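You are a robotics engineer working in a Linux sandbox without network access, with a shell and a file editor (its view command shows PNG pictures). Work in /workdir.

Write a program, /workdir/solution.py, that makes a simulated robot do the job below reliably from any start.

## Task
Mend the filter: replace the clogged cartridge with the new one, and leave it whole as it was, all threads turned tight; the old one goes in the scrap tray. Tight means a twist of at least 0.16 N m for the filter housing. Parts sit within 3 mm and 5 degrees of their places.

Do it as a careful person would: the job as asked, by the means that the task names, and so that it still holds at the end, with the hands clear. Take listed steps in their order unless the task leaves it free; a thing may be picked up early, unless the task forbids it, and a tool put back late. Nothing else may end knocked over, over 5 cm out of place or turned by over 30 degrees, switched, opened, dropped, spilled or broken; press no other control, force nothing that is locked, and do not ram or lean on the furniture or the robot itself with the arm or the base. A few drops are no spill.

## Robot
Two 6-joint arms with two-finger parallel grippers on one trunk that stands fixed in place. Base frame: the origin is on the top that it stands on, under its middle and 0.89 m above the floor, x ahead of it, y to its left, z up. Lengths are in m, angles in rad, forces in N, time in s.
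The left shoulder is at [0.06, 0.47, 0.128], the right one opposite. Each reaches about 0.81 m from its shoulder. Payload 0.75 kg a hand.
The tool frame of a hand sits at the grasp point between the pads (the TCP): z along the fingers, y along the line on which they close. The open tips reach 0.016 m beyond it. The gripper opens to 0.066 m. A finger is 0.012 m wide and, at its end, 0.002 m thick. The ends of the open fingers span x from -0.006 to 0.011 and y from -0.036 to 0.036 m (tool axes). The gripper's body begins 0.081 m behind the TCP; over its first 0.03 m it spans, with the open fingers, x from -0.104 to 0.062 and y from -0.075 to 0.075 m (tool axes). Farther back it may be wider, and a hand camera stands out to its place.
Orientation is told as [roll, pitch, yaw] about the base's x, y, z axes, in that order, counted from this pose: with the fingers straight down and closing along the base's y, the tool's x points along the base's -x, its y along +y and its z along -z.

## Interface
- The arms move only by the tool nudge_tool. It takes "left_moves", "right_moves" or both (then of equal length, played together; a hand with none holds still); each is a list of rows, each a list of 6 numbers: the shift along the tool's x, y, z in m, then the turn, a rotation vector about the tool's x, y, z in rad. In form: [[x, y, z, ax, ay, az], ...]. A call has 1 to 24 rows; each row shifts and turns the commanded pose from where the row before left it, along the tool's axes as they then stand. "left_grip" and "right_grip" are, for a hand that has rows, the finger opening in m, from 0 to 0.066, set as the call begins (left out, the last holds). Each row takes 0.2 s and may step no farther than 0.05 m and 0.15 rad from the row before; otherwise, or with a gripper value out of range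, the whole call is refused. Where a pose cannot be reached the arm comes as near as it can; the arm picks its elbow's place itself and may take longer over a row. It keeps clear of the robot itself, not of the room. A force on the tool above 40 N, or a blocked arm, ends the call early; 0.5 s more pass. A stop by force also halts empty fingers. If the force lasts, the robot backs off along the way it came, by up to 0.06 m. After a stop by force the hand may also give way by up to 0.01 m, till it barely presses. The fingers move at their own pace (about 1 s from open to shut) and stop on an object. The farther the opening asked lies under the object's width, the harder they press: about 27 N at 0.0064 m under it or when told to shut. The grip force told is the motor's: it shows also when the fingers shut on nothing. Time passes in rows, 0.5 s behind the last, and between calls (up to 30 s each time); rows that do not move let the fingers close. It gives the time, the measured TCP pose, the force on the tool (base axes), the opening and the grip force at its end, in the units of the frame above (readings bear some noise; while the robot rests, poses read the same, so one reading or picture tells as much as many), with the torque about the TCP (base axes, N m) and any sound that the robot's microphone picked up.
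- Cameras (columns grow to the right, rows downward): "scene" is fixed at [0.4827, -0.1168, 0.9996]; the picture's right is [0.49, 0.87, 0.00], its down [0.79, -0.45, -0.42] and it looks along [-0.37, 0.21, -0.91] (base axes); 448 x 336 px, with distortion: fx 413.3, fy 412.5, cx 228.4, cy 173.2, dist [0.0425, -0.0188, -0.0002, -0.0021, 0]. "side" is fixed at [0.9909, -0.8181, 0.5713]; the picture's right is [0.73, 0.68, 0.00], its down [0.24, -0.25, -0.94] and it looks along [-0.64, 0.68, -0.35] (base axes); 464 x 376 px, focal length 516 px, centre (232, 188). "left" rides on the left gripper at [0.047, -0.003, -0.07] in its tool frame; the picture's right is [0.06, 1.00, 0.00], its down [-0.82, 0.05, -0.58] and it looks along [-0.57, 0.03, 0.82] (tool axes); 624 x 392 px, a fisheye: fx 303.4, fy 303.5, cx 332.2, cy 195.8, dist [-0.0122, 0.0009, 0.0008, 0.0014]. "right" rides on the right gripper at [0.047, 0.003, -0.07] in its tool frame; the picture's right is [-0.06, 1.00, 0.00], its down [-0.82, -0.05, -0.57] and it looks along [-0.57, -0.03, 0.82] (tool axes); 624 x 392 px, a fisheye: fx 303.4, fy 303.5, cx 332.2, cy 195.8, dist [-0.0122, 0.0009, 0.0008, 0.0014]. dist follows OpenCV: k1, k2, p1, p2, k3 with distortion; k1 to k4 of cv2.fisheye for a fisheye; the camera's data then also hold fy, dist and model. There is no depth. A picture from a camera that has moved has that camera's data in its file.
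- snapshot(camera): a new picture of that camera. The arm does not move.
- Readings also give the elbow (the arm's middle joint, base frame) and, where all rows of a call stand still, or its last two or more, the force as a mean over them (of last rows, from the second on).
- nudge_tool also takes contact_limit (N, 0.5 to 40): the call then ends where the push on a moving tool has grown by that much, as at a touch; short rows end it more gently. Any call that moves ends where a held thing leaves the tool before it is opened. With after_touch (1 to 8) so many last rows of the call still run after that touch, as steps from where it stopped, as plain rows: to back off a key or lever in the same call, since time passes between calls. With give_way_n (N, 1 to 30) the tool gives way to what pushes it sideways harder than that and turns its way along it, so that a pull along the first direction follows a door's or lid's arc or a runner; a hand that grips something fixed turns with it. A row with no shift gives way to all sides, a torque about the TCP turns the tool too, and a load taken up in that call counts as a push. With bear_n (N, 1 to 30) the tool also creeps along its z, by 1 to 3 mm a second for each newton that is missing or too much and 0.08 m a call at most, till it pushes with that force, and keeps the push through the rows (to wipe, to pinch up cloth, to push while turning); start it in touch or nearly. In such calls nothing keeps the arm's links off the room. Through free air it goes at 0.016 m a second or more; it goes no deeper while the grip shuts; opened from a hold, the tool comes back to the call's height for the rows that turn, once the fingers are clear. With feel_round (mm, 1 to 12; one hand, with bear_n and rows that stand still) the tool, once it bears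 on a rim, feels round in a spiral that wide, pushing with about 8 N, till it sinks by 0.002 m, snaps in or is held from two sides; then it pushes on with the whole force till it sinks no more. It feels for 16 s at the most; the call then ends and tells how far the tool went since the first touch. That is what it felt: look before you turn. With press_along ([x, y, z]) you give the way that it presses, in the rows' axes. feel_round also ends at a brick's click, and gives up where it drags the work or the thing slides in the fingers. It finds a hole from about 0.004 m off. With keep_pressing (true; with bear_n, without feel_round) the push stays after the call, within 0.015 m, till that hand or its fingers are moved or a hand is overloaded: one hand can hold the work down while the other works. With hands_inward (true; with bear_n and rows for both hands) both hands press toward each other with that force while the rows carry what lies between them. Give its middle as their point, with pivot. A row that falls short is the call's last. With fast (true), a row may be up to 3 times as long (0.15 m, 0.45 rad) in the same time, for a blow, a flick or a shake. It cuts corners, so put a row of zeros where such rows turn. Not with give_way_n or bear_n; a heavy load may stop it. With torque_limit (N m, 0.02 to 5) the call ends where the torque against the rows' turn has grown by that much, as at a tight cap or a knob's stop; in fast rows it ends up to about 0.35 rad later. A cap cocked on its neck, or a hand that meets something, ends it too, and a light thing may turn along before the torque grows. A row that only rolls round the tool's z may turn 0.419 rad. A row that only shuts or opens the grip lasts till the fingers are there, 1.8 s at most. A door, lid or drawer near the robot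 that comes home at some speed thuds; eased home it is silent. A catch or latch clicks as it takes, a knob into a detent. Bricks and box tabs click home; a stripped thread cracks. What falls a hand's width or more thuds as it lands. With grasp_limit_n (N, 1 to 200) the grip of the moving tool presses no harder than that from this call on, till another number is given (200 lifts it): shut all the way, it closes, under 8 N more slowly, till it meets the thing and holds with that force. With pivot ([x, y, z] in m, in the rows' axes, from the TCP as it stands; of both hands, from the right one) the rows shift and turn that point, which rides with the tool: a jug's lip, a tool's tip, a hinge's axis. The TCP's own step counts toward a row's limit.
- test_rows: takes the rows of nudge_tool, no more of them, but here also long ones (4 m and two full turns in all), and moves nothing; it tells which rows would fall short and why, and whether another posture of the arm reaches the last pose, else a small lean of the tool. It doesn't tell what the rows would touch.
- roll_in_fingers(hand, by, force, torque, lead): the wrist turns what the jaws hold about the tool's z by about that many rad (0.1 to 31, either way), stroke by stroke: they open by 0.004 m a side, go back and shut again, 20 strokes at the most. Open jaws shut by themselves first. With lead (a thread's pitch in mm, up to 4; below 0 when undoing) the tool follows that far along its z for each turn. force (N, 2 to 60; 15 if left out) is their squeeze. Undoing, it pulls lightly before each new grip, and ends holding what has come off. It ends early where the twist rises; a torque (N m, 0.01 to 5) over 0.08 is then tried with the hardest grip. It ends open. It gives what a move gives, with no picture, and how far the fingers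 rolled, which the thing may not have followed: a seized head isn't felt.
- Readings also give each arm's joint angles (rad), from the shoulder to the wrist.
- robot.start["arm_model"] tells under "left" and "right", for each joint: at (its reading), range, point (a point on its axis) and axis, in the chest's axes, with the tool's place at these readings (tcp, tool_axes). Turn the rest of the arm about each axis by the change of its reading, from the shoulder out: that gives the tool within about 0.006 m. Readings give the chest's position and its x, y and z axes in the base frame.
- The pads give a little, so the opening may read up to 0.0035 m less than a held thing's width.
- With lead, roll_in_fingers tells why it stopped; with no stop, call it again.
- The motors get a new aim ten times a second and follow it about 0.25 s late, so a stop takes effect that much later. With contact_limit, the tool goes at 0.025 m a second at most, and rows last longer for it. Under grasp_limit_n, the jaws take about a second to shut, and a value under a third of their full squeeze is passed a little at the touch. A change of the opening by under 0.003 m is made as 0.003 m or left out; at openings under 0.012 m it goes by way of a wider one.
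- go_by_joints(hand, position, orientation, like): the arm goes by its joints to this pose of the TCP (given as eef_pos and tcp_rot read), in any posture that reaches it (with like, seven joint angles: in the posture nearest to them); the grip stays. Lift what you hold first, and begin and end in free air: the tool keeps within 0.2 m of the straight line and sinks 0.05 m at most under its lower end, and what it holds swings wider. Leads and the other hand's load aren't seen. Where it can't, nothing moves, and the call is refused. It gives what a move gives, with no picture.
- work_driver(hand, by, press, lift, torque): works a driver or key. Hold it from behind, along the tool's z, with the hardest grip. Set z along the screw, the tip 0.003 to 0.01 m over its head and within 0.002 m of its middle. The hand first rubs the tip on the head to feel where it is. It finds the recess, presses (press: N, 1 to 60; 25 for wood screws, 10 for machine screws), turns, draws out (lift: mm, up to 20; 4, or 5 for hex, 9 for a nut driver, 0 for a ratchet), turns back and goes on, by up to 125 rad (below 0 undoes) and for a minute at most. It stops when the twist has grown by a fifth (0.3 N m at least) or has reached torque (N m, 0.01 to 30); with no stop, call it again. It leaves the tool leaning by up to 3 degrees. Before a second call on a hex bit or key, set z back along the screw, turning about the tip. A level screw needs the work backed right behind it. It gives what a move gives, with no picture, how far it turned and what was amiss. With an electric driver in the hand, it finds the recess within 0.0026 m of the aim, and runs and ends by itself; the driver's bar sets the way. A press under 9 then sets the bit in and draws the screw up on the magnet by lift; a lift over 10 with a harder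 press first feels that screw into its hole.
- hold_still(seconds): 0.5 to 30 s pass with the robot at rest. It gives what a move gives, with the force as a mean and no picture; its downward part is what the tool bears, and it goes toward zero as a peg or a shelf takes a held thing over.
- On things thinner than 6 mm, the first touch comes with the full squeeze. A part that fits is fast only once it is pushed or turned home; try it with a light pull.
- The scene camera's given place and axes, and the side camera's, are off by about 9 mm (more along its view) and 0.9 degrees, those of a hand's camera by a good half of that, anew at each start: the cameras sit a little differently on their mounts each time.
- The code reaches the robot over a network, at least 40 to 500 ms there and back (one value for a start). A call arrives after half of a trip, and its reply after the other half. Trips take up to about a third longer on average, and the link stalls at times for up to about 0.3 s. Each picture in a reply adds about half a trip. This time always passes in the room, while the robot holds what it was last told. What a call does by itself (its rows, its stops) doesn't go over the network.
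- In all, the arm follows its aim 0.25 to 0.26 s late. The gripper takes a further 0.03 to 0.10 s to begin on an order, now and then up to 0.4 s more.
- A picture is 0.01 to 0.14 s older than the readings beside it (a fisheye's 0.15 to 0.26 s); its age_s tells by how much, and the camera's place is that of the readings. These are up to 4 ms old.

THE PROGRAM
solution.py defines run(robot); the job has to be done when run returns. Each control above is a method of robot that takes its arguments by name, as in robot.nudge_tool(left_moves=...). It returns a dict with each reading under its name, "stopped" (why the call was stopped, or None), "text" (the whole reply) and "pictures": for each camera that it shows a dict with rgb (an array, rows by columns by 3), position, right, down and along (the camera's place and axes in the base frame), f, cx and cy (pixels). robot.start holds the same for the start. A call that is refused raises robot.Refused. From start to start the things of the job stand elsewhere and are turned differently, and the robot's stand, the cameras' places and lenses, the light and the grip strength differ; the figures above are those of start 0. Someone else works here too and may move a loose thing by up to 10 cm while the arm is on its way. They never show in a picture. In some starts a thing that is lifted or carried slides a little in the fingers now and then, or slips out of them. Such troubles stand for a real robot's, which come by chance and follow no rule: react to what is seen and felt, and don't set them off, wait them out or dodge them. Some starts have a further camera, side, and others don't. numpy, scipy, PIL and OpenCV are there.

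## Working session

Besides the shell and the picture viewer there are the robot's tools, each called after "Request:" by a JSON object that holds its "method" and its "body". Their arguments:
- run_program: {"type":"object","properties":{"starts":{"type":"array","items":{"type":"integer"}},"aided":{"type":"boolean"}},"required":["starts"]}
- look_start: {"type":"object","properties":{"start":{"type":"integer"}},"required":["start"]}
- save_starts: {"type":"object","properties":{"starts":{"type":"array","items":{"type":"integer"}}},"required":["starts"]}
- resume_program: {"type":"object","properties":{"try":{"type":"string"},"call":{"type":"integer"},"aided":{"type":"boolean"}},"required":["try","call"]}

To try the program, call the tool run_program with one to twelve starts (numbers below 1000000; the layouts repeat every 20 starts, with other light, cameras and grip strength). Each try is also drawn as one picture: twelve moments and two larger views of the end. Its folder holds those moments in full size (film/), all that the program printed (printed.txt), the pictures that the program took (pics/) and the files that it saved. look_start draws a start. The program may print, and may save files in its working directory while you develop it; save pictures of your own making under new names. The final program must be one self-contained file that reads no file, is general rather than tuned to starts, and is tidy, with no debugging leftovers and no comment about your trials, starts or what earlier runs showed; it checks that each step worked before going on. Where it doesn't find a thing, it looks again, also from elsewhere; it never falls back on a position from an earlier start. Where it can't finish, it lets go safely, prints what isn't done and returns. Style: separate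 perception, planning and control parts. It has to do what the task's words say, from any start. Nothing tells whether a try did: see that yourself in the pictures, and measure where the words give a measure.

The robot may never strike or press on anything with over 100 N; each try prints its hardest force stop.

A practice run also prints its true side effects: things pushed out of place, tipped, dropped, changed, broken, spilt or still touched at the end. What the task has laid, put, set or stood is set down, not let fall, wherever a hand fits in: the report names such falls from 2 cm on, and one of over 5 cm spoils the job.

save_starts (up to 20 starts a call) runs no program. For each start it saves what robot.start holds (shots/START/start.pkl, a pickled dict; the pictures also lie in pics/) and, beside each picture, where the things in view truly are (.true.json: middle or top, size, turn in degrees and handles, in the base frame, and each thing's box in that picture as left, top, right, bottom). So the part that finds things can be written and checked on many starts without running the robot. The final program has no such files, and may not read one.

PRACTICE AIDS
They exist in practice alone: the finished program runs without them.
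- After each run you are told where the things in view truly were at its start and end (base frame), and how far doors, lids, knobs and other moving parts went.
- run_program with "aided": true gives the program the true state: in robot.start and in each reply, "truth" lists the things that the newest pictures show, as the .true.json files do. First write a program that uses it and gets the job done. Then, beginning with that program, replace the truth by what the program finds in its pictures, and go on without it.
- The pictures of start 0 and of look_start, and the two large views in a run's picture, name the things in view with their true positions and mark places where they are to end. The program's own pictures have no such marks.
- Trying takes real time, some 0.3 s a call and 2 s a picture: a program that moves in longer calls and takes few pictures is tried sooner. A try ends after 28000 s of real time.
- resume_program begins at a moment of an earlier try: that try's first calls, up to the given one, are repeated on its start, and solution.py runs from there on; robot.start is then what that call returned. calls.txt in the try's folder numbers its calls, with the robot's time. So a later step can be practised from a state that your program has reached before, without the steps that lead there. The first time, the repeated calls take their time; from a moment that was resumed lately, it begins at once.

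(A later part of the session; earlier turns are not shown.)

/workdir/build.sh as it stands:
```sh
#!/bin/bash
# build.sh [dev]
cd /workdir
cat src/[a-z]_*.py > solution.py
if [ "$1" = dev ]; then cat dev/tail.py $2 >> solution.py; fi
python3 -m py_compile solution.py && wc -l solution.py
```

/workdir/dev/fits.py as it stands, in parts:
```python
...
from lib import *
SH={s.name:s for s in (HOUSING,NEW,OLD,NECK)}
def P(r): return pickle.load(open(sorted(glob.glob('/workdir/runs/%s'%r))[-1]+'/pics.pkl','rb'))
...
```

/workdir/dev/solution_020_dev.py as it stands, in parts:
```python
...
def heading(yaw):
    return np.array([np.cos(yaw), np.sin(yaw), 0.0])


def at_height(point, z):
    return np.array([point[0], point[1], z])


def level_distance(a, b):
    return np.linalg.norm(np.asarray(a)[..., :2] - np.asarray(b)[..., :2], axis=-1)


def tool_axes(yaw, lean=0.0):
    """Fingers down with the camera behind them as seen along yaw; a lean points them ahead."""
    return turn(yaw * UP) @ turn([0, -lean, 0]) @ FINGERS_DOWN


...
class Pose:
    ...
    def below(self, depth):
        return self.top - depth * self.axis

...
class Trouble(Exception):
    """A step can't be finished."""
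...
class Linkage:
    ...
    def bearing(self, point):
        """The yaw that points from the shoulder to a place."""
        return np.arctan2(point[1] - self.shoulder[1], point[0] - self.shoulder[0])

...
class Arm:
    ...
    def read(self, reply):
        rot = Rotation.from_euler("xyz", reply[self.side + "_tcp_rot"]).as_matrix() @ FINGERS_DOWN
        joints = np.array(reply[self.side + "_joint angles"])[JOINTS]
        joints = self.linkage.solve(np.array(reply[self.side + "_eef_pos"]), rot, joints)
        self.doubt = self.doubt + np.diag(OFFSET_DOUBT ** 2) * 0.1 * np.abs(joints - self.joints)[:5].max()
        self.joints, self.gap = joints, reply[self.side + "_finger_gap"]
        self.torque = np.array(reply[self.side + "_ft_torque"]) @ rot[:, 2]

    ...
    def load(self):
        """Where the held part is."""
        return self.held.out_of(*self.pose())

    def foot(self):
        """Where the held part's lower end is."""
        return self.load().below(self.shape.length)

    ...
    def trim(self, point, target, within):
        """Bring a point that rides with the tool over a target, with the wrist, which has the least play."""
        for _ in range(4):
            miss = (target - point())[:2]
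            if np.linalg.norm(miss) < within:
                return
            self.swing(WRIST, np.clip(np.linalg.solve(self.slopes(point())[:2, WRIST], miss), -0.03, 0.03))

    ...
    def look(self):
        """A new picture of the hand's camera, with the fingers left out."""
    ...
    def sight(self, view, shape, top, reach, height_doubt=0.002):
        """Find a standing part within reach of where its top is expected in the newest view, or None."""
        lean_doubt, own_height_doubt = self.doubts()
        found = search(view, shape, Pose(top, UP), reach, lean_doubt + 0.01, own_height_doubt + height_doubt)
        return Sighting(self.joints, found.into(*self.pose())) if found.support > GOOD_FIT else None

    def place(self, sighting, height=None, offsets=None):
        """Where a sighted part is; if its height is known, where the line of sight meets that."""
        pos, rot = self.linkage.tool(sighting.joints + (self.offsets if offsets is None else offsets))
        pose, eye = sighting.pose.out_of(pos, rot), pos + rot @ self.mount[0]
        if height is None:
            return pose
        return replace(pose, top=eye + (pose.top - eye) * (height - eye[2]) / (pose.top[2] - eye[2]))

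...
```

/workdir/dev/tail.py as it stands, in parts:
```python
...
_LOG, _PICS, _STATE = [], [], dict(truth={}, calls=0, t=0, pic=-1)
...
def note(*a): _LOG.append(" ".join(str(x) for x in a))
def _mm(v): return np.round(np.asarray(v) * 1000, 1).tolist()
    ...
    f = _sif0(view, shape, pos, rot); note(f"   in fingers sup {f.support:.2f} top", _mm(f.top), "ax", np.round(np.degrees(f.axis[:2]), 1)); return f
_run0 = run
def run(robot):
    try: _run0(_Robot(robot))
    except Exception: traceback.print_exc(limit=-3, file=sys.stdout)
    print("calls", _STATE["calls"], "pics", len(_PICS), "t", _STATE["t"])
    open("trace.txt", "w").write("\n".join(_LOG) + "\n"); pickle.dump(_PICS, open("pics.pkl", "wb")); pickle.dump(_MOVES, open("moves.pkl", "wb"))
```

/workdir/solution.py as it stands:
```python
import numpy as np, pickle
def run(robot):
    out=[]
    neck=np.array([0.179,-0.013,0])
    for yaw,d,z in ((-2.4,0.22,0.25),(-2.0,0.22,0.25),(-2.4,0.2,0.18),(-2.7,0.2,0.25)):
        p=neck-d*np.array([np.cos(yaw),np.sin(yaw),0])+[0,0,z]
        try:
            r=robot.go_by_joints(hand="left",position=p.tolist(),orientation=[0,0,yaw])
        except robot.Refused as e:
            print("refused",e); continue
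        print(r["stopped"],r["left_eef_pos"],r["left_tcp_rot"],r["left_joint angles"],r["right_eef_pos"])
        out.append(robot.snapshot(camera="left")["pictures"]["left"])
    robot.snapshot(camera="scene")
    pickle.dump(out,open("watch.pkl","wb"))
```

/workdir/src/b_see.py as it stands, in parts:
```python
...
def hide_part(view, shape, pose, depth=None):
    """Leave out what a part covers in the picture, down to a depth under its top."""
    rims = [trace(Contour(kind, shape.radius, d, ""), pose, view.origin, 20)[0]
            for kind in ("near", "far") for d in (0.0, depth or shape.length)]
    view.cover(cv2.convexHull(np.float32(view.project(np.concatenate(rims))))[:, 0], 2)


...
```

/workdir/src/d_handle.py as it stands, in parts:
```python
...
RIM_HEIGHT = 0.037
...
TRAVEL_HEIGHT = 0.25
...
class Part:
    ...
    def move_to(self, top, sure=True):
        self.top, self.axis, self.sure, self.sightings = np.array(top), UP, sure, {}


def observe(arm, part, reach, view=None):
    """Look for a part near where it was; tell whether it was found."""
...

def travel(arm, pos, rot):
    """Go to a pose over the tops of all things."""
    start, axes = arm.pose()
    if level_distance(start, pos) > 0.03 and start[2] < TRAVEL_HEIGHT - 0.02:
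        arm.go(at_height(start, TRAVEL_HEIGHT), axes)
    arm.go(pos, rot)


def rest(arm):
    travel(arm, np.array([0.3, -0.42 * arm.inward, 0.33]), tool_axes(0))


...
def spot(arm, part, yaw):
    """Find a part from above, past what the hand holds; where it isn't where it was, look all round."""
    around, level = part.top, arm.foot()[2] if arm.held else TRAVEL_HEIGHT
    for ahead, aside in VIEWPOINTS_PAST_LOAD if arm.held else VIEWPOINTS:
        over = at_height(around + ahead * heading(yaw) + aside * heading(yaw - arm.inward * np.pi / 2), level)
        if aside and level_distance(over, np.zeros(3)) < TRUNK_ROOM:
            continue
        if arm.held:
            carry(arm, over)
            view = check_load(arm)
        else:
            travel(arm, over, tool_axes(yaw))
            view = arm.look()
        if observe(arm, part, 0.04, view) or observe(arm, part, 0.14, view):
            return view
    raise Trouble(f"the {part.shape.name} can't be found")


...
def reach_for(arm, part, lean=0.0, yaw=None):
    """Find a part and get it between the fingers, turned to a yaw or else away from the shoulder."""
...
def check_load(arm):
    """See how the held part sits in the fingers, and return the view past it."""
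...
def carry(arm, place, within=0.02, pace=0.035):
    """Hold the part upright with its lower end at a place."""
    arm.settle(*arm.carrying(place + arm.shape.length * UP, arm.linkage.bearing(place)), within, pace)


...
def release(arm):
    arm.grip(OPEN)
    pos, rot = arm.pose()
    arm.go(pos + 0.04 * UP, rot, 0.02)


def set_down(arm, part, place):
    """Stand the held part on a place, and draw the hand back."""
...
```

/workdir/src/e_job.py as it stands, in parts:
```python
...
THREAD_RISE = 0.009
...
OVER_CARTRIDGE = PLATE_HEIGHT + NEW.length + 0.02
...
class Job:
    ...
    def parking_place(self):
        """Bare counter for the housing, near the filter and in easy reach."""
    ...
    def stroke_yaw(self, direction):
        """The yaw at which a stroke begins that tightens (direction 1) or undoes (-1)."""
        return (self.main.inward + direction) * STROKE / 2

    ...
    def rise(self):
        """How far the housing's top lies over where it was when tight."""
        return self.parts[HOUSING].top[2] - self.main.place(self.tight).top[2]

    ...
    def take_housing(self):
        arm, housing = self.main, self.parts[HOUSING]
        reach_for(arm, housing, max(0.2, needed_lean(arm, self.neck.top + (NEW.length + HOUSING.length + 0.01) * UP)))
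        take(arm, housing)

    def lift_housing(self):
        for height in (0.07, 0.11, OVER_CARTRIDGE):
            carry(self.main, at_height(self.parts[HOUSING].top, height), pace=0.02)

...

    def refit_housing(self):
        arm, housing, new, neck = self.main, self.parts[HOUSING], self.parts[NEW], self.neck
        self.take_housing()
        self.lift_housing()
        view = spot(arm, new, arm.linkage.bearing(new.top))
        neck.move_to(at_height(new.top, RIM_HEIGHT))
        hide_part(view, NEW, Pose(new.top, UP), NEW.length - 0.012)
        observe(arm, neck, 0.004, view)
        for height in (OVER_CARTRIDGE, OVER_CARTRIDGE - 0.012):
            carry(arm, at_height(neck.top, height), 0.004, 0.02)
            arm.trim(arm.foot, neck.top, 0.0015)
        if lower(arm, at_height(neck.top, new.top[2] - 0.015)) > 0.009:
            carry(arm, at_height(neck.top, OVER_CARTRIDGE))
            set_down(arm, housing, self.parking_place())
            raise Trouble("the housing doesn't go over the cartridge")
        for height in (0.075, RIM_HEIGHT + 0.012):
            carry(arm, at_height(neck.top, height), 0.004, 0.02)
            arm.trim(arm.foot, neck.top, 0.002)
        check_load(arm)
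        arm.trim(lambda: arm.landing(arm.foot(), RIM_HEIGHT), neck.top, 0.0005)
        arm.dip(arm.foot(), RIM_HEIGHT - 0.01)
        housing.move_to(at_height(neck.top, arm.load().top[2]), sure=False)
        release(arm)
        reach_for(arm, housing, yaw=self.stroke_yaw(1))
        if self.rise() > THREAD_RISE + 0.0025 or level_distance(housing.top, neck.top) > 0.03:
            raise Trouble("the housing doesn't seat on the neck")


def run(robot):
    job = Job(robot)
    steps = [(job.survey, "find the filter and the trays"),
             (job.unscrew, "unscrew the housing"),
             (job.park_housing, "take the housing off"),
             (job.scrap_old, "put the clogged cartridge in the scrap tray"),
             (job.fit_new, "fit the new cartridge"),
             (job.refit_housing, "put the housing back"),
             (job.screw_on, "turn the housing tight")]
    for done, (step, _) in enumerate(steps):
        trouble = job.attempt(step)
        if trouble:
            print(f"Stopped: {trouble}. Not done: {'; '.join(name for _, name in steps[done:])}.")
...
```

View /workdir/v/m.png

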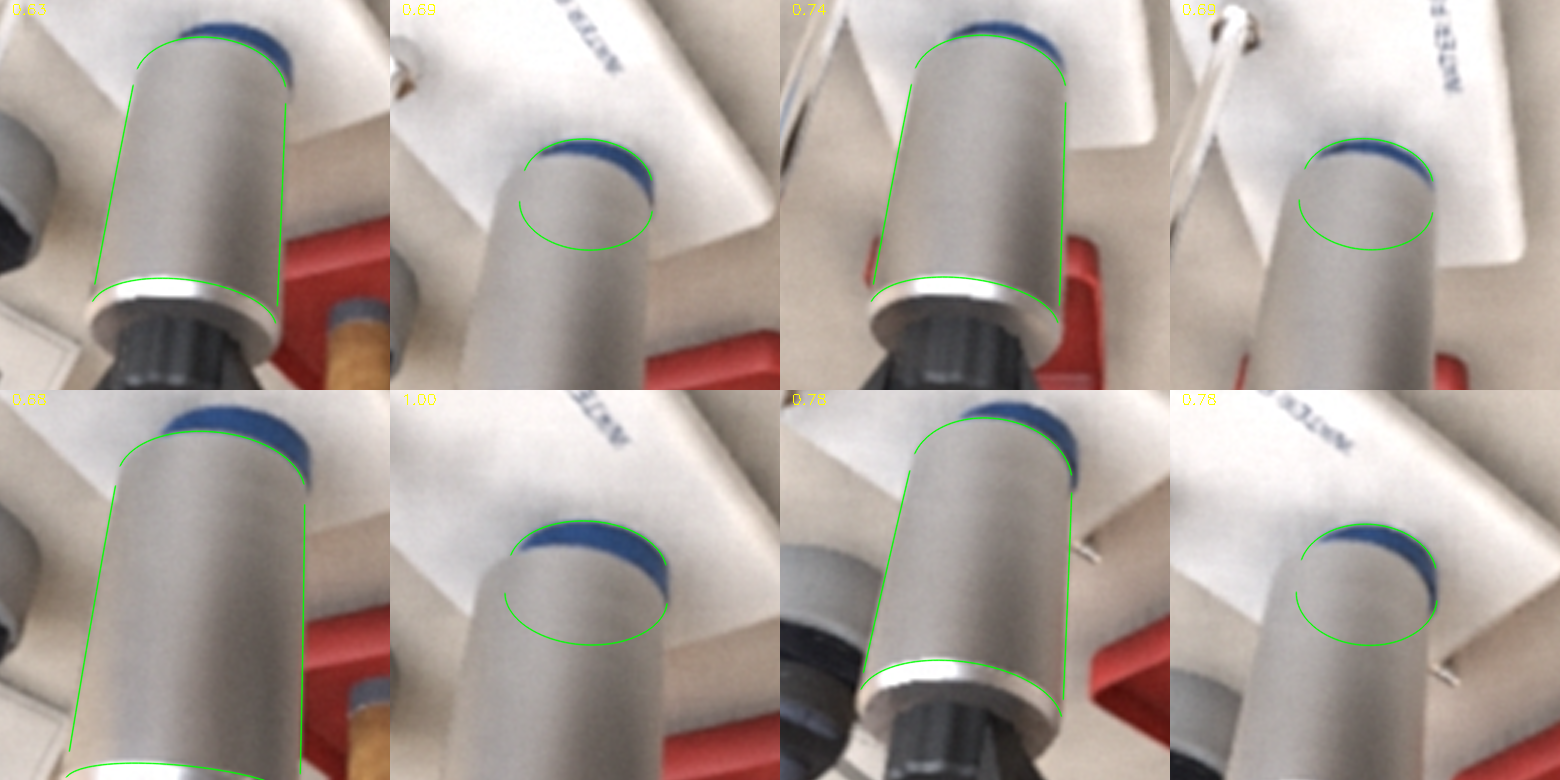

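```bash
cd /workdir; python3 - <<'E'
s=open('src/e_job.py').read()
i=s.index('    def refit_housing(self):'); j=s.index('def run(robot)')
s=s[:i]+'''    def refit_housing(self):
        arm, housing, neck = self.main, self.parts[HOUSING], self.neck
        rest(self.helper)
        self.take_housing()
        self.lift_housing()
        self.slip_over_cartridge()
        any(self.aim_at_neck(yaw * self.helper.inward) for yaw in (2.4, 2.7, 2.0))
        arm.dip(arm.foot(), RIM_HEIGHT - 0.01)
        rest(self.helper)
        housing.move_to(at_height(neck.top, arm.load().top[2]), sure=False)
        release(arm)
        reach_for(arm, housing, yaw=self.stroke_yaw(1))
        if self.rise() > THREAD_RISE + 0.0025 or level_distance(housing.top, neck.top) > 0.03:
            raise Trouble("the housing doesn't seat on the neck")

    def slip_over_cartridge(self):
        """Bring the held housing down round the new cartridge, to just over the neck."""
        arm, new, neck = self.main, self.parts[NEW], self.neck
        spot(arm, new, arm.linkage.bearing(new.top))
        neck.move_to(at_height(new.top, RIM_HEIGHT))
        for height in (OVER_CARTRIDGE, OVER_CARTRIDGE - 0.012):
            carry(arm, at_height(neck.top, height), 0.004, 0.02)
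            arm.trim(arm.foot, neck.top, 0.0015)
        if lower(arm, at_height(neck.top, new.top[2] - 0.015)) > 0.009:
            carry(arm, at_height(neck.top, OVER_CARTRIDGE))
            set_down(arm, self.parts[HOUSING], self.parking_place())
            raise Trouble("the housing doesn't go over the cartridge")
        for height in (0.075, RIM_HEIGHT + 0.014):
            carry(arm, at_height(neck.top, height), 0.004, 0.02)
            arm.trim(arm.foot, neck.top, 0.002)
        check_load(arm)

    def aim_at_neck(self, yaw):
        """The housing hides the neck from the hand that holds it, so aim it by what the helper sees of
        the two when it faces along a yaw; tell whether the aim is good."""
        arm, helper, neck = self.main, self.helper, self.neck

        def landing():
            return arm.landing(arm.foot(), RIM_HEIGHT)
        travel(helper, at_height(neck.top - 0.22 * heading(yaw), TRAVEL_HEIGHT), tool_axes(yaw))
        for _ in range(4):
            way = way_to_neck(helper, arm.foot())
            if way is None:
                break
            neck.move_to(arm.foot() + way)
            if level_distance(landing(), neck.top) < 0.0015:
                return True
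            arm.trim(landing, neck.top, 0.0005)
        return False


'''+s[j:]
open('src/e_job.py','w').write(s)
s=open('src/d_handle.py').read()
s=s.replace('''def travel(arm, pos, rot):''','''def way_to_neck(arm, foot):
    """The way from the housing's foot, held near a place by the other arm, to the neck under it, or None."""
    view = arm.look()
    upper = arm.sight(view, FOOT, foot, 0.04)
    if not upper:
        return None
    hide_part(view, FOOT, arm.place(upper))
    lower = arm.sight(view, NECK, arm.place(upper).below(foot[2] - RIM_HEIGHT), 0.012)
    return lower and arm.place(lower, RIM_HEIGHT).top - arm.place(upper, foot[2]).top


def travel(arm, pos, rot):''')
s=s.replace('''        if observe(arm, part, 0.04, view) or observe(arm, part, 0.14, view):
            return view
''','''        if observe(arm, part, 0.04, view) or observe(arm, part, 0.14, view):
            return
''')
s=s.replace('''    upper = arm.sight(view, FOOT, foot, 0.04)
    if not upper:
        return None
    hide_part(view, FOOT, arm.place(upper))
    lower = arm.sight(view, NECK, arm.place(upper).below(foot[2] - RIM_HEIGHT), 0.012)
    return lower and arm.place(lower, RIM_HEIGHT).top - arm.place(upper, foot[2]).top
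''','''    housing = arm.sight(view, FOOT, foot, 0.04)
    if not housing:
        return None
    hide_part(view, FOOT, arm.place(housing))
    neck = arm.sight(view, NECK, arm.place(housing).below(foot[2] - RIM_HEIGHT), 0.012)
    return neck and arm.place(neck, RIM_HEIGHT).top - arm.place(housing, foot[2]).top
''')
open('src/d_handle.py','w').write(s)
s=open('dev/tail.py').read()
s=s.replace('_run0 = run\n','''_way0 = way_to_neck
def way_to_neck(arm, foot):
    w = _way0(arm, foot); h, c = _STATE["truth"].get("filter housing"), _STATE["truth"].get("new cartridge")
    note("   WAY", None if w is None else _mm(w), "housing", h and (h["centre"], h["tilt"]), "cartridge", c and (c["centre"], c["tilt"])); return w
_run0 = run
''')
open('dev/tail.py','w').write(s)
s=open('dev/fits.py').read()
s=s.replace("(HOUSING,NEW,OLD,NECK)","(HOUSING,NEW,OLD,NECK,FOOT)")
open('dev/fits.py','w').write(s)
E
./build.sh dev; python3 -c "import ast;ast.parse(open('solution.py').read())"
for s in 13 14 15 16 17 18 19 20 22 23 11 21; do echo "== $s: $(grep -c . runs/020_start$s/trace.txt) lines; strokes $(awk '/===== unscrew/{f=1}/===== park/{f=0} f&&/take\/grip/' runs/020_start$s/trace.txt | wc -l) / $(awk '/===== screw_on/{f=1} f&&/take\/grip/' runs/020_start$s/trace.txt | wc -l); enter $(grep -c 'enter_neck/dip' runs/020_start$s/trace.txt)"; grep -B1 'comes_free' runs/020_start$s/trace.txt | cut -c1-150; grep 'tray' runs/020_start$s/trace.txt | grep -v '^#'| tr '\n' ';' | cut -c1-420; echo; done
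```

```text
1285 solution.py
== 13: 360 lines; strokes 10 / 9; enter 1
#94 t160 l take_housing/take/grip n1 0  p [168.9, 4.4, 170.3] gap 39.1 Fz 0.0 Tz 0.07  
#95 t162 l park_housing/comes_free/go n7   p [169.4, 5.1, 190.3] foot [169.4, 4.7, 56.0] Fz -5.8 Tz -0.01  
   tray red 1 [188.0, 224.0, 0.0] [0.17, 0.238, 0.015];   tray blue 1 [132.0, -288.0, 0.0] [0.117, -0.27, 0.006];   tray red 2 [184.0, 224.0, 0.0] [0.17, 0.238, 0.015];   tray red 1 [188.0, 224.0, 0.0] [0.17, 0.238, 0.015];

== 14: 388 lines; strokes 10 / 10; enter 1
#97 t176 l take_housing/take/grip n1 0  p [199.4, 28.4, 167.2] gap 39.0 Fz 0.4 Tz -0.07  
#98 t178 l park_housing/comes_free/go n7   p [198.6, 30.4, 181.9] foot [198.0, 32.1, 48.2] Fz -7.2 Tz -0.03  
   tray red 1 [140.0, 276.0, 0.0] [0.157, 0.274, 0.015];   tray blue 1 [180.0, -236.0, 0.0] [0.203, -0.239, 0.006];   tray red 2 [148.0, 276.0, 0.0] [0.157, 0.274, 0.015];   tray red 1 [140.0, 276.0, 0.0] [0.157, 0.273, 0.015];

== 15: 421 lines; strokes 10 / 9; enter 1
#97 t162 l take_housing/take/grip n1 0  p [213.3, 24.2, 167.6] gap 38.9 Fz 3.6 Tz 0.06  
#98 t164 l park_housing/comes_free/go n7   p [213.8, 24.9, 186.8] foot [213.7, 26.2, 52.6] Fz -7.3 Tz 0.10  
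   tray red 1 [192.0, 284.0, 0.0] [0.173, 0.266, 0.015];   tray blue 1 [172.0, -240.0, 0.0] [0.146, -0.25, 0.006];   tray red 2 [184.0, 276.0, 0.0] [0.173, 0.266, 0.015];   tray red 1 [192.0, 284.0, 0.0] [0.173, 0.265, 0.015];

== 16: 392 lines; strokes 10 / 9; enter 1
#106 t181 r take_housing/take/grip n1 0  p [191.4, -33.6, 170.6] gap 38.7 Fz -0.1 Tz 0.07  
#107 t183 r park_housing/comes_free/go n7   p [190.9, -34.4, 187.2] foot [190.2, -36.1, 50.4] Fz -6.2 Tz -0.03  
   tray red 1 [168.0, -252.0, 0.0] [0.168, -0.267, 0.015];   tray blue 1 [120.0, 312.0, 0.0] [0.128, 0.295, 0.006];   tray red 2 [180.0, -260.0, 0.0] [0.168, -0.267, 0.015];   tray red 1 [168.0, -252.0, 0.0] [0.168, -0.267, 0.015];

== 17: 404 lines; strokes 10 / 9; enter 1
#101 t165 l take_housing/take/grip n1 0  p [146.5, -22.4, 169.7] gap 38.8 Fz 4.4 Tz -0.11  
#102 t167 l park_housing/comes_free/go n7   p [146.1, -20.2, 182.6] foot [146.4, -17.3, 46.6] Fz -7.1 Tz -0.11  
   tray red 1 [180.0, 184.0, 0.0] [0.156, 0.191, 0.015];   tray blue 1 [196.0, -308.0, 0.0] [0.18, -0.299, 0.006];   tray red 2 [176.0, 184.0, 0.0] [0.156, 0.191, 0.015];   tray red 1 None [0.156, 0.191, 0.015];

== 18: 381 lines; strokes 10 / 9; enter 1
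#97 t181 l take_housing/take/grip n1 0  p [200.9, 17.5, 170.6] gap 39.2 Fz 2.1 Tz -0.05  
#98 t183 l park_housing/comes_free/go n7   p [200.3, 19.1, 184.2] foot [199.3, 20.7, 47.7] Fz -6.2 Tz -0.07  
   tray red 1 [120.0, 296.0, 0.0] [0.113, 0.252, 0.015];   tray blue 1 [204.0, -260.0, 0.0] [0.195, -0.263, 0.006];   tray red 2 [124.0, 268.0, 0.0] [0.113, 0.252, 0.015];   tray red 1 None [0.113, 0.252, 0.015];

== 19: 361 lines; strokes 10 / 9; enter 1
#86 t137 l take_housing/take/grip n1 0  p [222.6, 63.0, 169.6] gap 39.1 Fz 0.9 Tz -0.05  
#87 t138 l park_housing/comes_free/go n7   p [222.0, 64.9, 183.5] foot [220.4, 68.7, 46.8] Fz -6.8 Tz -0.04  
   tray red 1 [72.0, 260.0, 0.0] [0.072, 0.267, 0.015];   tray blue 1 [160.0, -292.0, 0.0] [0.152, -0.275, 0.006];   tray red 2 [72.0, 260.0, 0.0] [0.072, 0.267, 0.015];   tray red 1 [72.0, 260.0, 0.0] [0.072, 0.267, 0.015];

== 20: 388 lines; strokes 10 / 10; enter 1
#97 t161 r take_housing/take/grip n1 0  p [215.6, -34.5, 167.5] gap 38.8 Fz 5.1 Tz -0.09  
#98 t163 r park_housing/comes_free/go n7   p [215.1, -36.5, 182.5] foot [213.1, -41.1, 46.7] Fz -7.3 Tz 0.09  
   tray red 1 [60.0, -240.0, 0.0] [0.075, -0.234, 0.015];   tray blue 1 [76.0, 272.0, 0.0] [0.086, 0.273, 0.006];   tray red 2 [64.0, -236.0, 0.0] [0.075, -0.234, 0.015];   tray red 1 [60.0, -240.0, 0.0] [0.075, -0.234, 0.015];

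== 22: 421 lines; strokes 10 / 10; enter 2
#101 t158 l take_housing/take/grip n1 0  p [217.9, 17.2, 169.6] gap 39.1 Fz 1.6 Tz -0.02  
#102 t160 l park_housing/comes_free/go n7   p [217.2, 18.3, 186.6] foot [215.4, 20.6, 51.4] Fz -6.3 Tz -0.04  
   tray red 1 [200.0, 276.0, 0.0] [0.196, 0.263, 0.015];   tray blue 1 [200.0, -268.0, 0.0] [0.191, -0.266, 0.006];   tray red 2 [200.0, 276.0, 0.0] [0.196, 0.263, 0.015];   tray red 1 [196.0, 276.0, 0.0] [0.196, 0.263, 0.015];

== 23: 357 lines; strokes 10 / 9; enter 1
#87 t175 l take_housing/take/grip n1 0  p [263.3, 3.1, 168.0] gap 39.3 Fz 6.9 Tz 0.08  
#88 t178 l park_housing/comes_free/go n7   p [262.6, 4.5, 185.5] foot [261.5, 5.8, 51.2] Fz -6.7 Tz 0.11  
   tray red 1 [68.0, 224.0, 0.0] [0.081, 0.223, 0.015];   tray blue 1 [92.0, -304.0, 0.0] [0.113, -0.303, 0.006];   tray red 2 [72.0, 224.0, 0.0] [0.081, 0.223, 0.015];   tray red 1 [68.0, 224.0, 0.0] [0.081, 0.223, 0.015];

== 11: 304 lines; strokes 10 / 0; enter 1
#102 t204 r take_housing/take/grip n1 0  p [175.4, -7.4, 170.0] gap 38.9 Fz -0.3 Tz -0.02  
#103 t207 r park_housing/comes_free/go n7   p [174.3, -9.2, 186.6] foot [174.3, -11.5, 50.7] Fz -6.8 Tz -0.08  
   tray red 1 [112.0, -244.0, 0.0] [0.097, -0.231, 0.015];   tray blue 1 [96.0, 240.0, 0.0] [0.088, 0.265, 0.006];   tray red 2 [104.0, -244.0, 0.0] [0.097, -0.231, 0.015];   tray red 1 [112.0, -244.0, 0.0] [0.097, -0.231, 0.015];

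== 21: 346 lines; strokes 10 / 0; enter 1
#98 t176 l take_housing/take/grip n1 0  p [139.8, 30.5, 166.7] gap 38.8 Fz 1.1 Tz -0.09  
#99 t178 l park_housing/comes_free/go n7   p [139.6, 32.0, 184.2] foot [139.5, 33.1, 50.8] Fz -7.0 Tz -0.01  
   tray red 1 [124.0, 276.0, 0.0] [0.121, 0.268, 0.015];   tray blue 1 [84.0, -252.0, 0.0] [0.079, -0.255, 0.006];   tray red 2 [120.0, 276.0, 0.0] [0.121, 0.268, 0.015];   tray red 1 [124.0, 276.0, 0.0] [0.121, 0.268, 0.015];
```

```bash
cd /workdir; sed -n '/===== park_housing/,$p' runs/019_start11/trace.txt | grep -A5 -m1 'take/grip' | cut -c1-260
```

```text
#90 t181 r transfer/take/grip n1 0  p [174.8, -9.0, 166.2] gap 39.3 Fz 2.5 Tz 0.03  
#91 t183 r deliver/carry/go n7   p [172.7, -14.8, 182.2] foot [170.9, -24.6, 48.3] Fz -26.8 Tz 0.09  
#92 t185 r deliver/carry/go n6   p [175.3, -9.6, 191.0] foot [173.9, -15.9, 56.9] Fz -28.7 Tz -0.16  
#93 t188 r deliver/carry/go n8   p [176.4, -6.0, 267.1] foot [177.9, 0.0, 132.9] Fz -8.1 Tz 0.05  
#94 t190 r deliver/carry/go n6   p [176.3, -4.4, 253.5] foot [176.9, -1.2, 119.2] Fz 4.9 Tz 0.01  
#95 t192 r deliver/carry/go n7   p [175.0, -7.2, 284.0] foot [174.5, -8.9, 149.7] Fz -9.6 Tz 0.01  
```

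Request:
{"method": "run_program", "body": {"starts": [11,21,15,17,24,25,26,27,28,29,30,32], "aided": true}}

```text
start 11: the program ran to its end; ended at 719 s after 368 calls; force stops 0; side effects: none; picture: runs/022_start11/film.png
truly, at the start (base frame, m): water filter base middle [0.186, 0.033, 0.098], turned 81.0 degrees; new cartridge middle [0.125, 0.259, 0.057], turned 80.0 degrees; filter housing middle [0.179, -0.012, 0.093], turned 81.0 degrees; scrap top [0.097, -0.231, 0.004], turned 77.0 degrees; scrap tray middle [0.097, -0.231, 0.015], turned 77.0 degrees; blue saucer tray middle [0.088, 0.265, 0.006], turned 80.0 degrees
truly, at the end (base frame, m): water filter base middle [0.186, 0.033, 0.098], turned 81.0 degrees; new cartridge middle [0.179, -0.013, 0.078], turned 2.0 degrees; filter housing middle [0.179, -0.012, 0.093], turned -154.0 degrees; clogged cartridge middle [0.109, -0.241, 0.057], turned 85.0 degrees; scrap top [0.097, -0.231, 0.004], turned 77.0 degrees; blue saucer tray middle [0.088, 0.265, 0.006], turned 80.0 degrees; scrap tray middle [0.097, -0.231, 0.015], turned 77.0 degrees
The filter has its new cartridge and is tight; the old one is in the scrap tray.
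calls 368 pics 67 t 719.0

start 21: the program ran to its end; ended at 667 s after 363 calls; force stops 0; side effects: none; picture: runs/022_start21/film.png
truly, at the start (base frame, m): water filter base middle [0.148, -0.011, 0.098], turned -77.0 degrees; new cartridge middle [0.042, -0.251, 0.057], turned -97.0 degrees; filter housing middle [0.138, 0.034, 0.093], turned -77.0 degrees; scrap top [0.121, 0.268, 0.004], turned -68.0 degrees; water filter leaflet middle [0.368, -0.096, 0.133], turned -93.0 degrees; scrap tray middle [0.121, 0.268, 0.015], turned -68.0 degrees; blue saucer tray middle [0.079, -0.255, 0.006], turned -97.0 degrees
truly, at the end (base frame, m): water filter base middle [0.147, -0.011, 0.098], turned -78.0 degrees; new cartridge middle [0.137, 0.035, 0.078], turned -21.0 degrees; filter housing middle [0.137, 0.034, 0.093], turned 56.0 degrees; clogged cartridge middle [0.126, 0.271, 0.057], turned -68.0 degrees; scrap top [0.121, 0.268, 0.004], turned -68.0 degrees; scrap tray middle [0.121, 0.268, 0.015], turned -68.0 degrees; water filter leaflet middle [0.368, -0.096, 0.133], turned -93.0 degrees; blue saucer tray middle [0.079, -0.255, 0.006], turned -97.0 degrees
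The filter has its new cartridge and is tight; the old one is in the scrap tray.
calls 363 pics 66 t 666.4

start 15: the program ran to its end; ended at 578 s after 344 calls; force stops 0; side effects: none; picture: runs/022_start15/film.png
truly, at the start (base frame, m): water filter base middle [0.216, -0.019, 0.098], turned -86.0 degrees; new cartridge middle [0.111, -0.263, 0.057], turned -70.0 degrees; filter housing middle [0.212, 0.027, 0.093], turned -86.0 degrees; scrap top [0.173, 0.266, 0.004], turned -91.0 degrees; water filter leaflet middle [0.455, 0.072, 0.133], turned -74.0 degrees; scrap tray middle [0.173, 0.266, 0.015], turned -91.0 degrees; blue saucer tray middle [0.146, -0.25, 0.006], turned -70.0 degrees
truly, at the end (base frame, m): water filter base middle [0.216, -0.019, 0.098], turned -86.0 degrees; new cartridge middle [0.213, 0.027, 0.078], turned 4.0 degrees; filter housing middle [0.212, 0.027, 0.093], turned 42.0 degrees; clogged cartridge middle [0.186, 0.273, 0.057], turned -72.0 degrees; scrap top [0.173, 0.265, 0.004], turned -91.0 degrees; scrap tray middle [0.173, 0.265, 0.015], turned -91.0 degrees; blue saucer tray middle [0.146, -0.25, 0.006], turned -70.0 degrees
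The filter has its new cartridge and is tight; the old one is in the scrap tray.
calls 344 pics 63 t 578.3

start 17: the program ran to its end; ended at 581 s after 347 calls; force stops 0; side effects: none; picture: runs/022_start17/film.png
truly, at the start (base frame, m): water filter base middle [0.149, -0.063, 0.098], turned -80.0 degrees; new cartridge middle [0.144, -0.287, 0.057], turned -109.0 degrees; filter housing middle [0.142, -0.018, 0.093], turned -80.0 degrees; scrap top [0.156, 0.191, 0.004], turned -77.0 degrees; water filter leaflet middle [0.445, -0.166, 0.133], turned -87.0 degrees; blue saucer tray middle [0.18, -0.299, 0.006], turned -109.0 degrees; scrap tray middle [0.156, 0.191, 0.015], turned -77.0 degrees
truly, at the end (base frame, m): water filter base middle [0.149, -0.063, 0.098], turned -80.0 degrees; new cartridge middle [0.142, -0.017, 0.078], turned -24.0 degrees; filter housing middle [0.141, -0.018, 0.093], turned 53.0 degrees; clogged cartridge middle [0.172, 0.182, 0.057], turned -68.0 degrees; scrap top [0.156, 0.191, 0.004], turned -77.0 degrees; blue saucer tray middle [0.18, -0.299, 0.006], turned -109.0 degrees; water filter leaflet middle [0.445, -0.166, 0.133], turned -87.0 degrees; scrap tray middle [0.156, 0.191, 0.015], turned -77.0 degrees
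The filter has its new cartridge and is tight; the old one is in the scrap tray.
calls 347 pics 64 t 580.6

start 24: the program ran to its end; ended at 752 s after 405 calls; force stops 0; side effects: none; picture: runs/022_start24/film.png
truly, at the start (base frame, m): water filter base middle [0.171, -0.019, 0.098], turned -74.0 degrees; new cartridge middle [0.043, -0.297, 0.057], turned -80.0 degrees; filter housing middle [0.158, 0.026, 0.093], turned -74.0 degrees; scrap top [0.044, 0.25, 0.004], turned -71.0 degrees; water filter leaflet middle [0.452, -0.06, 0.133], turned -72.0 degrees; scrap tray middle [0.044, 0.25, 0.015], turned -71.0 degrees; blue saucer tray middle [0.08, -0.291, 0.006], turned -80.0 degrees
truly, at the end (base frame, m): water filter base middle [0.171, -0.019, 0.098], turned -74.0 degrees; new cartridge middle [0.158, 0.026, 0.078], turned -2.0 degrees; filter housing middle [0.158, 0.026, 0.093], turned 174.0 degrees; clogged cartridge middle [0.053, 0.237, 0.057], turned -89.0 degrees; scrap top [0.044, 0.25, 0.004], turned -71.0 degrees; blue saucer tray middle [0.08, -0.291, 0.006], turned -80.0 degrees; yoghurt maker base middle [0.545, 0.38, 0.653], turned -90.0 degrees
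The filter has its new cartridge and is tight; the old one is in the scrap tray.
calls 405 pics 75 t 752.2

start 25: the program ran to its end; ended at 436 s after 222 calls; force stops 0; side effects: wf new on the floor; picture: runs/022_start25/film.png
truly, at the start (base frame, m): water filter base middle [0.178, -0.013, 0.098], turned -123.0 degrees; new cartridge middle [0.034, -0.246, 0.057], turned -85.0 degrees; filter housing middle [0.203, 0.026, 0.093], turned -123.0 degrees; scrap top [0.128, 0.257, 0.004], turned -61.0 degrees; water filter leaflet middle [0.463, -0.021, 0.133], turned -91.0 degrees; scrap tray middle [0.128, 0.257, 0.015], turned -61.0 degrees; blue saucer tray middle [0.072, -0.243, 0.006], turned -85.0 degrees
truly, at the end (base frame, m): water filter base middle [0.178, -0.013, 0.098], turned -123.0 degrees; new cartridge middle [0.154, -0.2, -0.869], turned -161.0 degrees; filter housing middle [0.29, 0.194, 0.068], turned 21.0 degrees; clogged cartridge middle [0.134, 0.282, 0.057], turned -120.0 degrees; scrap top [0.128, 0.257, 0.004], turned -61.0 degrees; blue saucer tray middle [0.072, -0.243, 0.006], turned -85.0 degrees; scrap tray middle [0.128, 0.257, 0.015], turned -61.0 degrees
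trouble at call 146 the new cartridge has slipped out of the fingers
trouble at call 162 the new cartridge can't be found
trouble at call 176 the new cartridge can't be found
trouble at call 190 the new cartridge can't be found
trouble at call 204 the new cartridge can't be found
trouble at call 218 the new cartridge can't be found
Stopped: the new cartridge can't be found. Not done: fit the new cartridge; put the housing back; turn the housing tight.
calls 222 pics 58 t 436.2

start 26: the program ran to its end; ended at 546 s after 337 calls; force stops 0; side effects: none; picture: runs/022_start26/film.png
truly, at the start (base frame, m): water filter base middle [0.175, -0.009, 0.098], turned -107.0 degrees; new cartridge middle [0.06, -0.271, 0.057], turned -111.0 degrees; filter housing middle [0.188, 0.035, 0.093], turned -107.0 degrees; scrap top [0.151, 0.252, 0.004], turned -60.0 degrees; water filter leaflet middle [0.424, -0.112, 0.133], turned -97.0 degrees; scrap tray middle [0.151, 0.252, 0.015], turned -60.0 degrees; blue saucer tray middle [0.095, -0.284, 0.006], turned -111.0 degrees
truly, at the end (base frame, m): water filter base middle [0.175, -0.01, 0.098], turned -107.0 degrees; new cartridge middle [0.188, 0.034, 0.078], turned -42.0 degrees; filter housing middle [0.188, 0.035, 0.093], turned 11.0 degrees; clogged cartridge middle [0.142, 0.24, 0.057], turned -104.0 degrees; scrap top [0.151, 0.252, 0.004], turned -60.0 degrees; scrap tray middle [0.151, 0.252, 0.015], turned -60.0 degrees; blue saucer tray middle [0.095, -0.284, 0.006], turned -111.0 degrees; water filter leaflet middle [0.424, -0.112, 0.133], turned -97.0 degrees
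The filter has its new cartridge and is tight; the old one is in the scrap tray.
calls 337 pics 62 t 546.5

start 27: the program ran to its end; ended at 716 s after 358 calls; force stops 0; side effects: none; picture: runs/022_start27/film.png
truly, at the start (base frame, m): water filter base middle [0.185, 0.029, 0.098], turned 99.0 degrees; new cartridge middle [0.176, 0.265, 0.057], turned 75.0 degrees; filter housing middle [0.192, -0.016, 0.093], turned 99.0 degrees; scrap top [0.074, -0.234, 0.004], turned 93.0 degrees; blue saucer tray middle [0.14, 0.274, 0.006], turned 75.0 degrees; scrap tray middle [0.074, -0.234, 0.015], turned 93.0 degrees
truly, at the end (base frame, m): water filter base middle [0.185, 0.029, 0.098], turned 99.0 degrees; new cartridge middle [0.192, -0.016, 0.078], turned 4.0 degrees; filter housing middle [0.193, -0.016, 0.093], turned -138.0 degrees; clogged cartridge middle [0.081, -0.224, 0.057], turned 111.0 degrees; scrap top [0.074, -0.233, 0.004], turned 93.0 degrees; blue saucer tray middle [0.14, 0.274, 0.006], turned 75.0 degrees; scrap tray middle [0.074, -0.233, 0.015], turned 93.0 degrees
The filter has its new cartridge and is tight; the old one is in the scrap tray.
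calls 358 pics 63 t 715.3

start 28: the program ran to its end; ended at 572 s after 347 calls; force stops 0; side effects: none; picture: runs/022_start28/film.png
truly, at the start (base frame, m): water filter base middle [0.262, -0.024, 0.098], turned -82.0 degrees; new cartridge middle [0.155, -0.275, 0.057], turned -120.0 degrees; filter housing middle [0.255, 0.022, 0.093], turned -82.0 degrees; scrap top [0.171, 0.239, 0.004], turned -92.0 degrees; water filter leaflet middle [0.492, -0.077, 0.133], turned -88.0 degrees; scrap tray middle [0.171, 0.239, 0.015], turned -92.0 degrees; blue saucer tray middle [0.188, -0.294, 0.006], turned -120.0 degrees
truly, at the end (base frame, m): water filter base middle [0.262, -0.024, 0.098], turned -82.0 degrees; new cartridge middle [0.255, 0.022, 0.078], turned -53.0 degrees; filter housing middle [0.255, 0.022, 0.093], turned 44.0 degrees; clogged cartridge middle [0.163, 0.245, 0.057], turned -80.0 degrees; scrap top [0.171, 0.239, 0.004], turned -92.0 degrees; blue saucer tray middle [0.188, -0.294, 0.006], turned -120.0 degrees; scrap tray middle [0.171, 0.239, 0.015], turned -92.0 degrees
The filter has its new cartridge and is tight; the old one is in the scrap tray.
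calls 347 pics 65 t 571.7

start 29: the program ran to its end; ended at 635 s after 385 calls; force stops 0; side effects: none; picture: runs/022_start29/film.png
truly, at the start (base frame, m): water filter base middle [0.142, 0.04, 0.098], turned 95.0 degrees; new cartridge middle [0.109, 0.282, 0.057], turned 78.0 degrees; filter housing middle [0.146, -0.006, 0.093], turned 95.0 degrees; scrap top [0.147, -0.257, 0.004], turned 77.0 degrees; scrap tray middle [0.147, -0.257, 0.015], turned 77.0 degrees; blue saucer tray middle [0.072, 0.289, 0.006], turned 78.0 degrees
truly, at the end (base frame, m): water filter base middle [0.142, 0.04, 0.098], turned 95.0 degrees; new cartridge middle [0.146, -0.005, 0.078], turned -3.0 degrees; filter housing middle [0.146, -0.006, 0.093], turned -16.0 degrees; clogged cartridge middle [0.151, -0.253, 0.057], turned 80.0 degrees; scrap top [0.147, -0.257, 0.004], turned 77.0 degrees; scrap tray middle [0.147, -0.257, 0.015], turned 77.0 degrees; blue saucer tray middle [0.072, 0.289, 0.006], turned 78.0 degrees
The filter has its new cartridge and is tight; the old one is in the scrap tray.
calls 385 pics 67 t 634.7

start 30: the program ran to its end; ended at 635 s after 354 calls; force stops 0; side effects: none; picture: runs/022_start30/film.png
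truly, at the start (base frame, m): water filter base middle [0.184, 0.032, 0.098], turned 106.0 degrees; new cartridge middle [0.161, 0.271, 0.057], turned 97.0 degrees; filter housing middle [0.197, -0.012, 0.093], turned 106.0 degrees; scrap top [0.058, -0.241, 0.004], turned 100.0 degrees; blue saucer tray middle [0.123, 0.266, 0.006], turned 97.0 degrees; scrap tray middle [0.058, -0.241, 0.015], turned 100.0 degrees
truly, at the end (base frame, m): water filter base middle [0.185, 0.032, 0.098], turned 106.0 degrees; new cartridge middle [0.198, -0.013, 0.078], turned 22.0 degrees; filter housing middle [0.198, -0.012, 0.093], turned -127.0 degrees; clogged cartridge middle [0.041, -0.236, 0.057], turned 124.0 degrees; scrap top [0.058, -0.241, 0.004], turned 100.0 degrees; blue saucer tray middle [0.123, 0.266, 0.006], turned 97.0 degrees; scrap tray middle [0.058, -0.241, 0.015], turned 100.0 degrees
The filter has its new cartridge and is tight; the old one is in the scrap tray.
calls 354 pics 66 t 634.5

start 32: the program ran to its end; ended at 727 s after 408 calls; force stops 0; side effects: none; picture: runs/022_start32/film.png
truly, at the start (base frame, m): water filter base middle [0.149, -0.016, 0.098], turned -103.0 degrees; new cartridge middle [0.136, -0.258, 0.057], turned -110.0 degrees; filter housing middle [0.159, 0.029, 0.093], turned -103.0 degrees; scrap top [0.085, 0.258, 0.004], turned -96.0 degrees; water filter leaflet middle [0.461, -0.09, 0.133], turned -111.0 degrees; blue saucer tray middle [0.172, -0.272, 0.006], turned -110.0 degrees; scrap tray middle [0.085, 0.258, 0.015], turned -96.0 degrees
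truly, at the end (base frame, m): water filter base middle [0.149, -0.016, 0.098], turned -103.0 degrees; new cartridge middle [0.16, 0.029, 0.078], turned -29.0 degrees; filter housing middle [0.159, 0.029, 0.093], turned 25.0 degrees; clogged cartridge middle [0.086, 0.254, 0.057], turned -110.0 degrees; scrap top [0.085, 0.257, 0.004], turned -96.0 degrees; blue saucer tray middle [0.172, -0.272, 0.006], turned -110.0 degrees; scrap tray middle [0.085, 0.257, 0.015], turned -96.0 degrees; yoghurt maker base middle [0.595, 0.38, 0.653], turned -90.0 degrees
The filter has its new cartridge and is tight; the old one is in the scrap tray.
calls 408 pics 72 t 726.7
```

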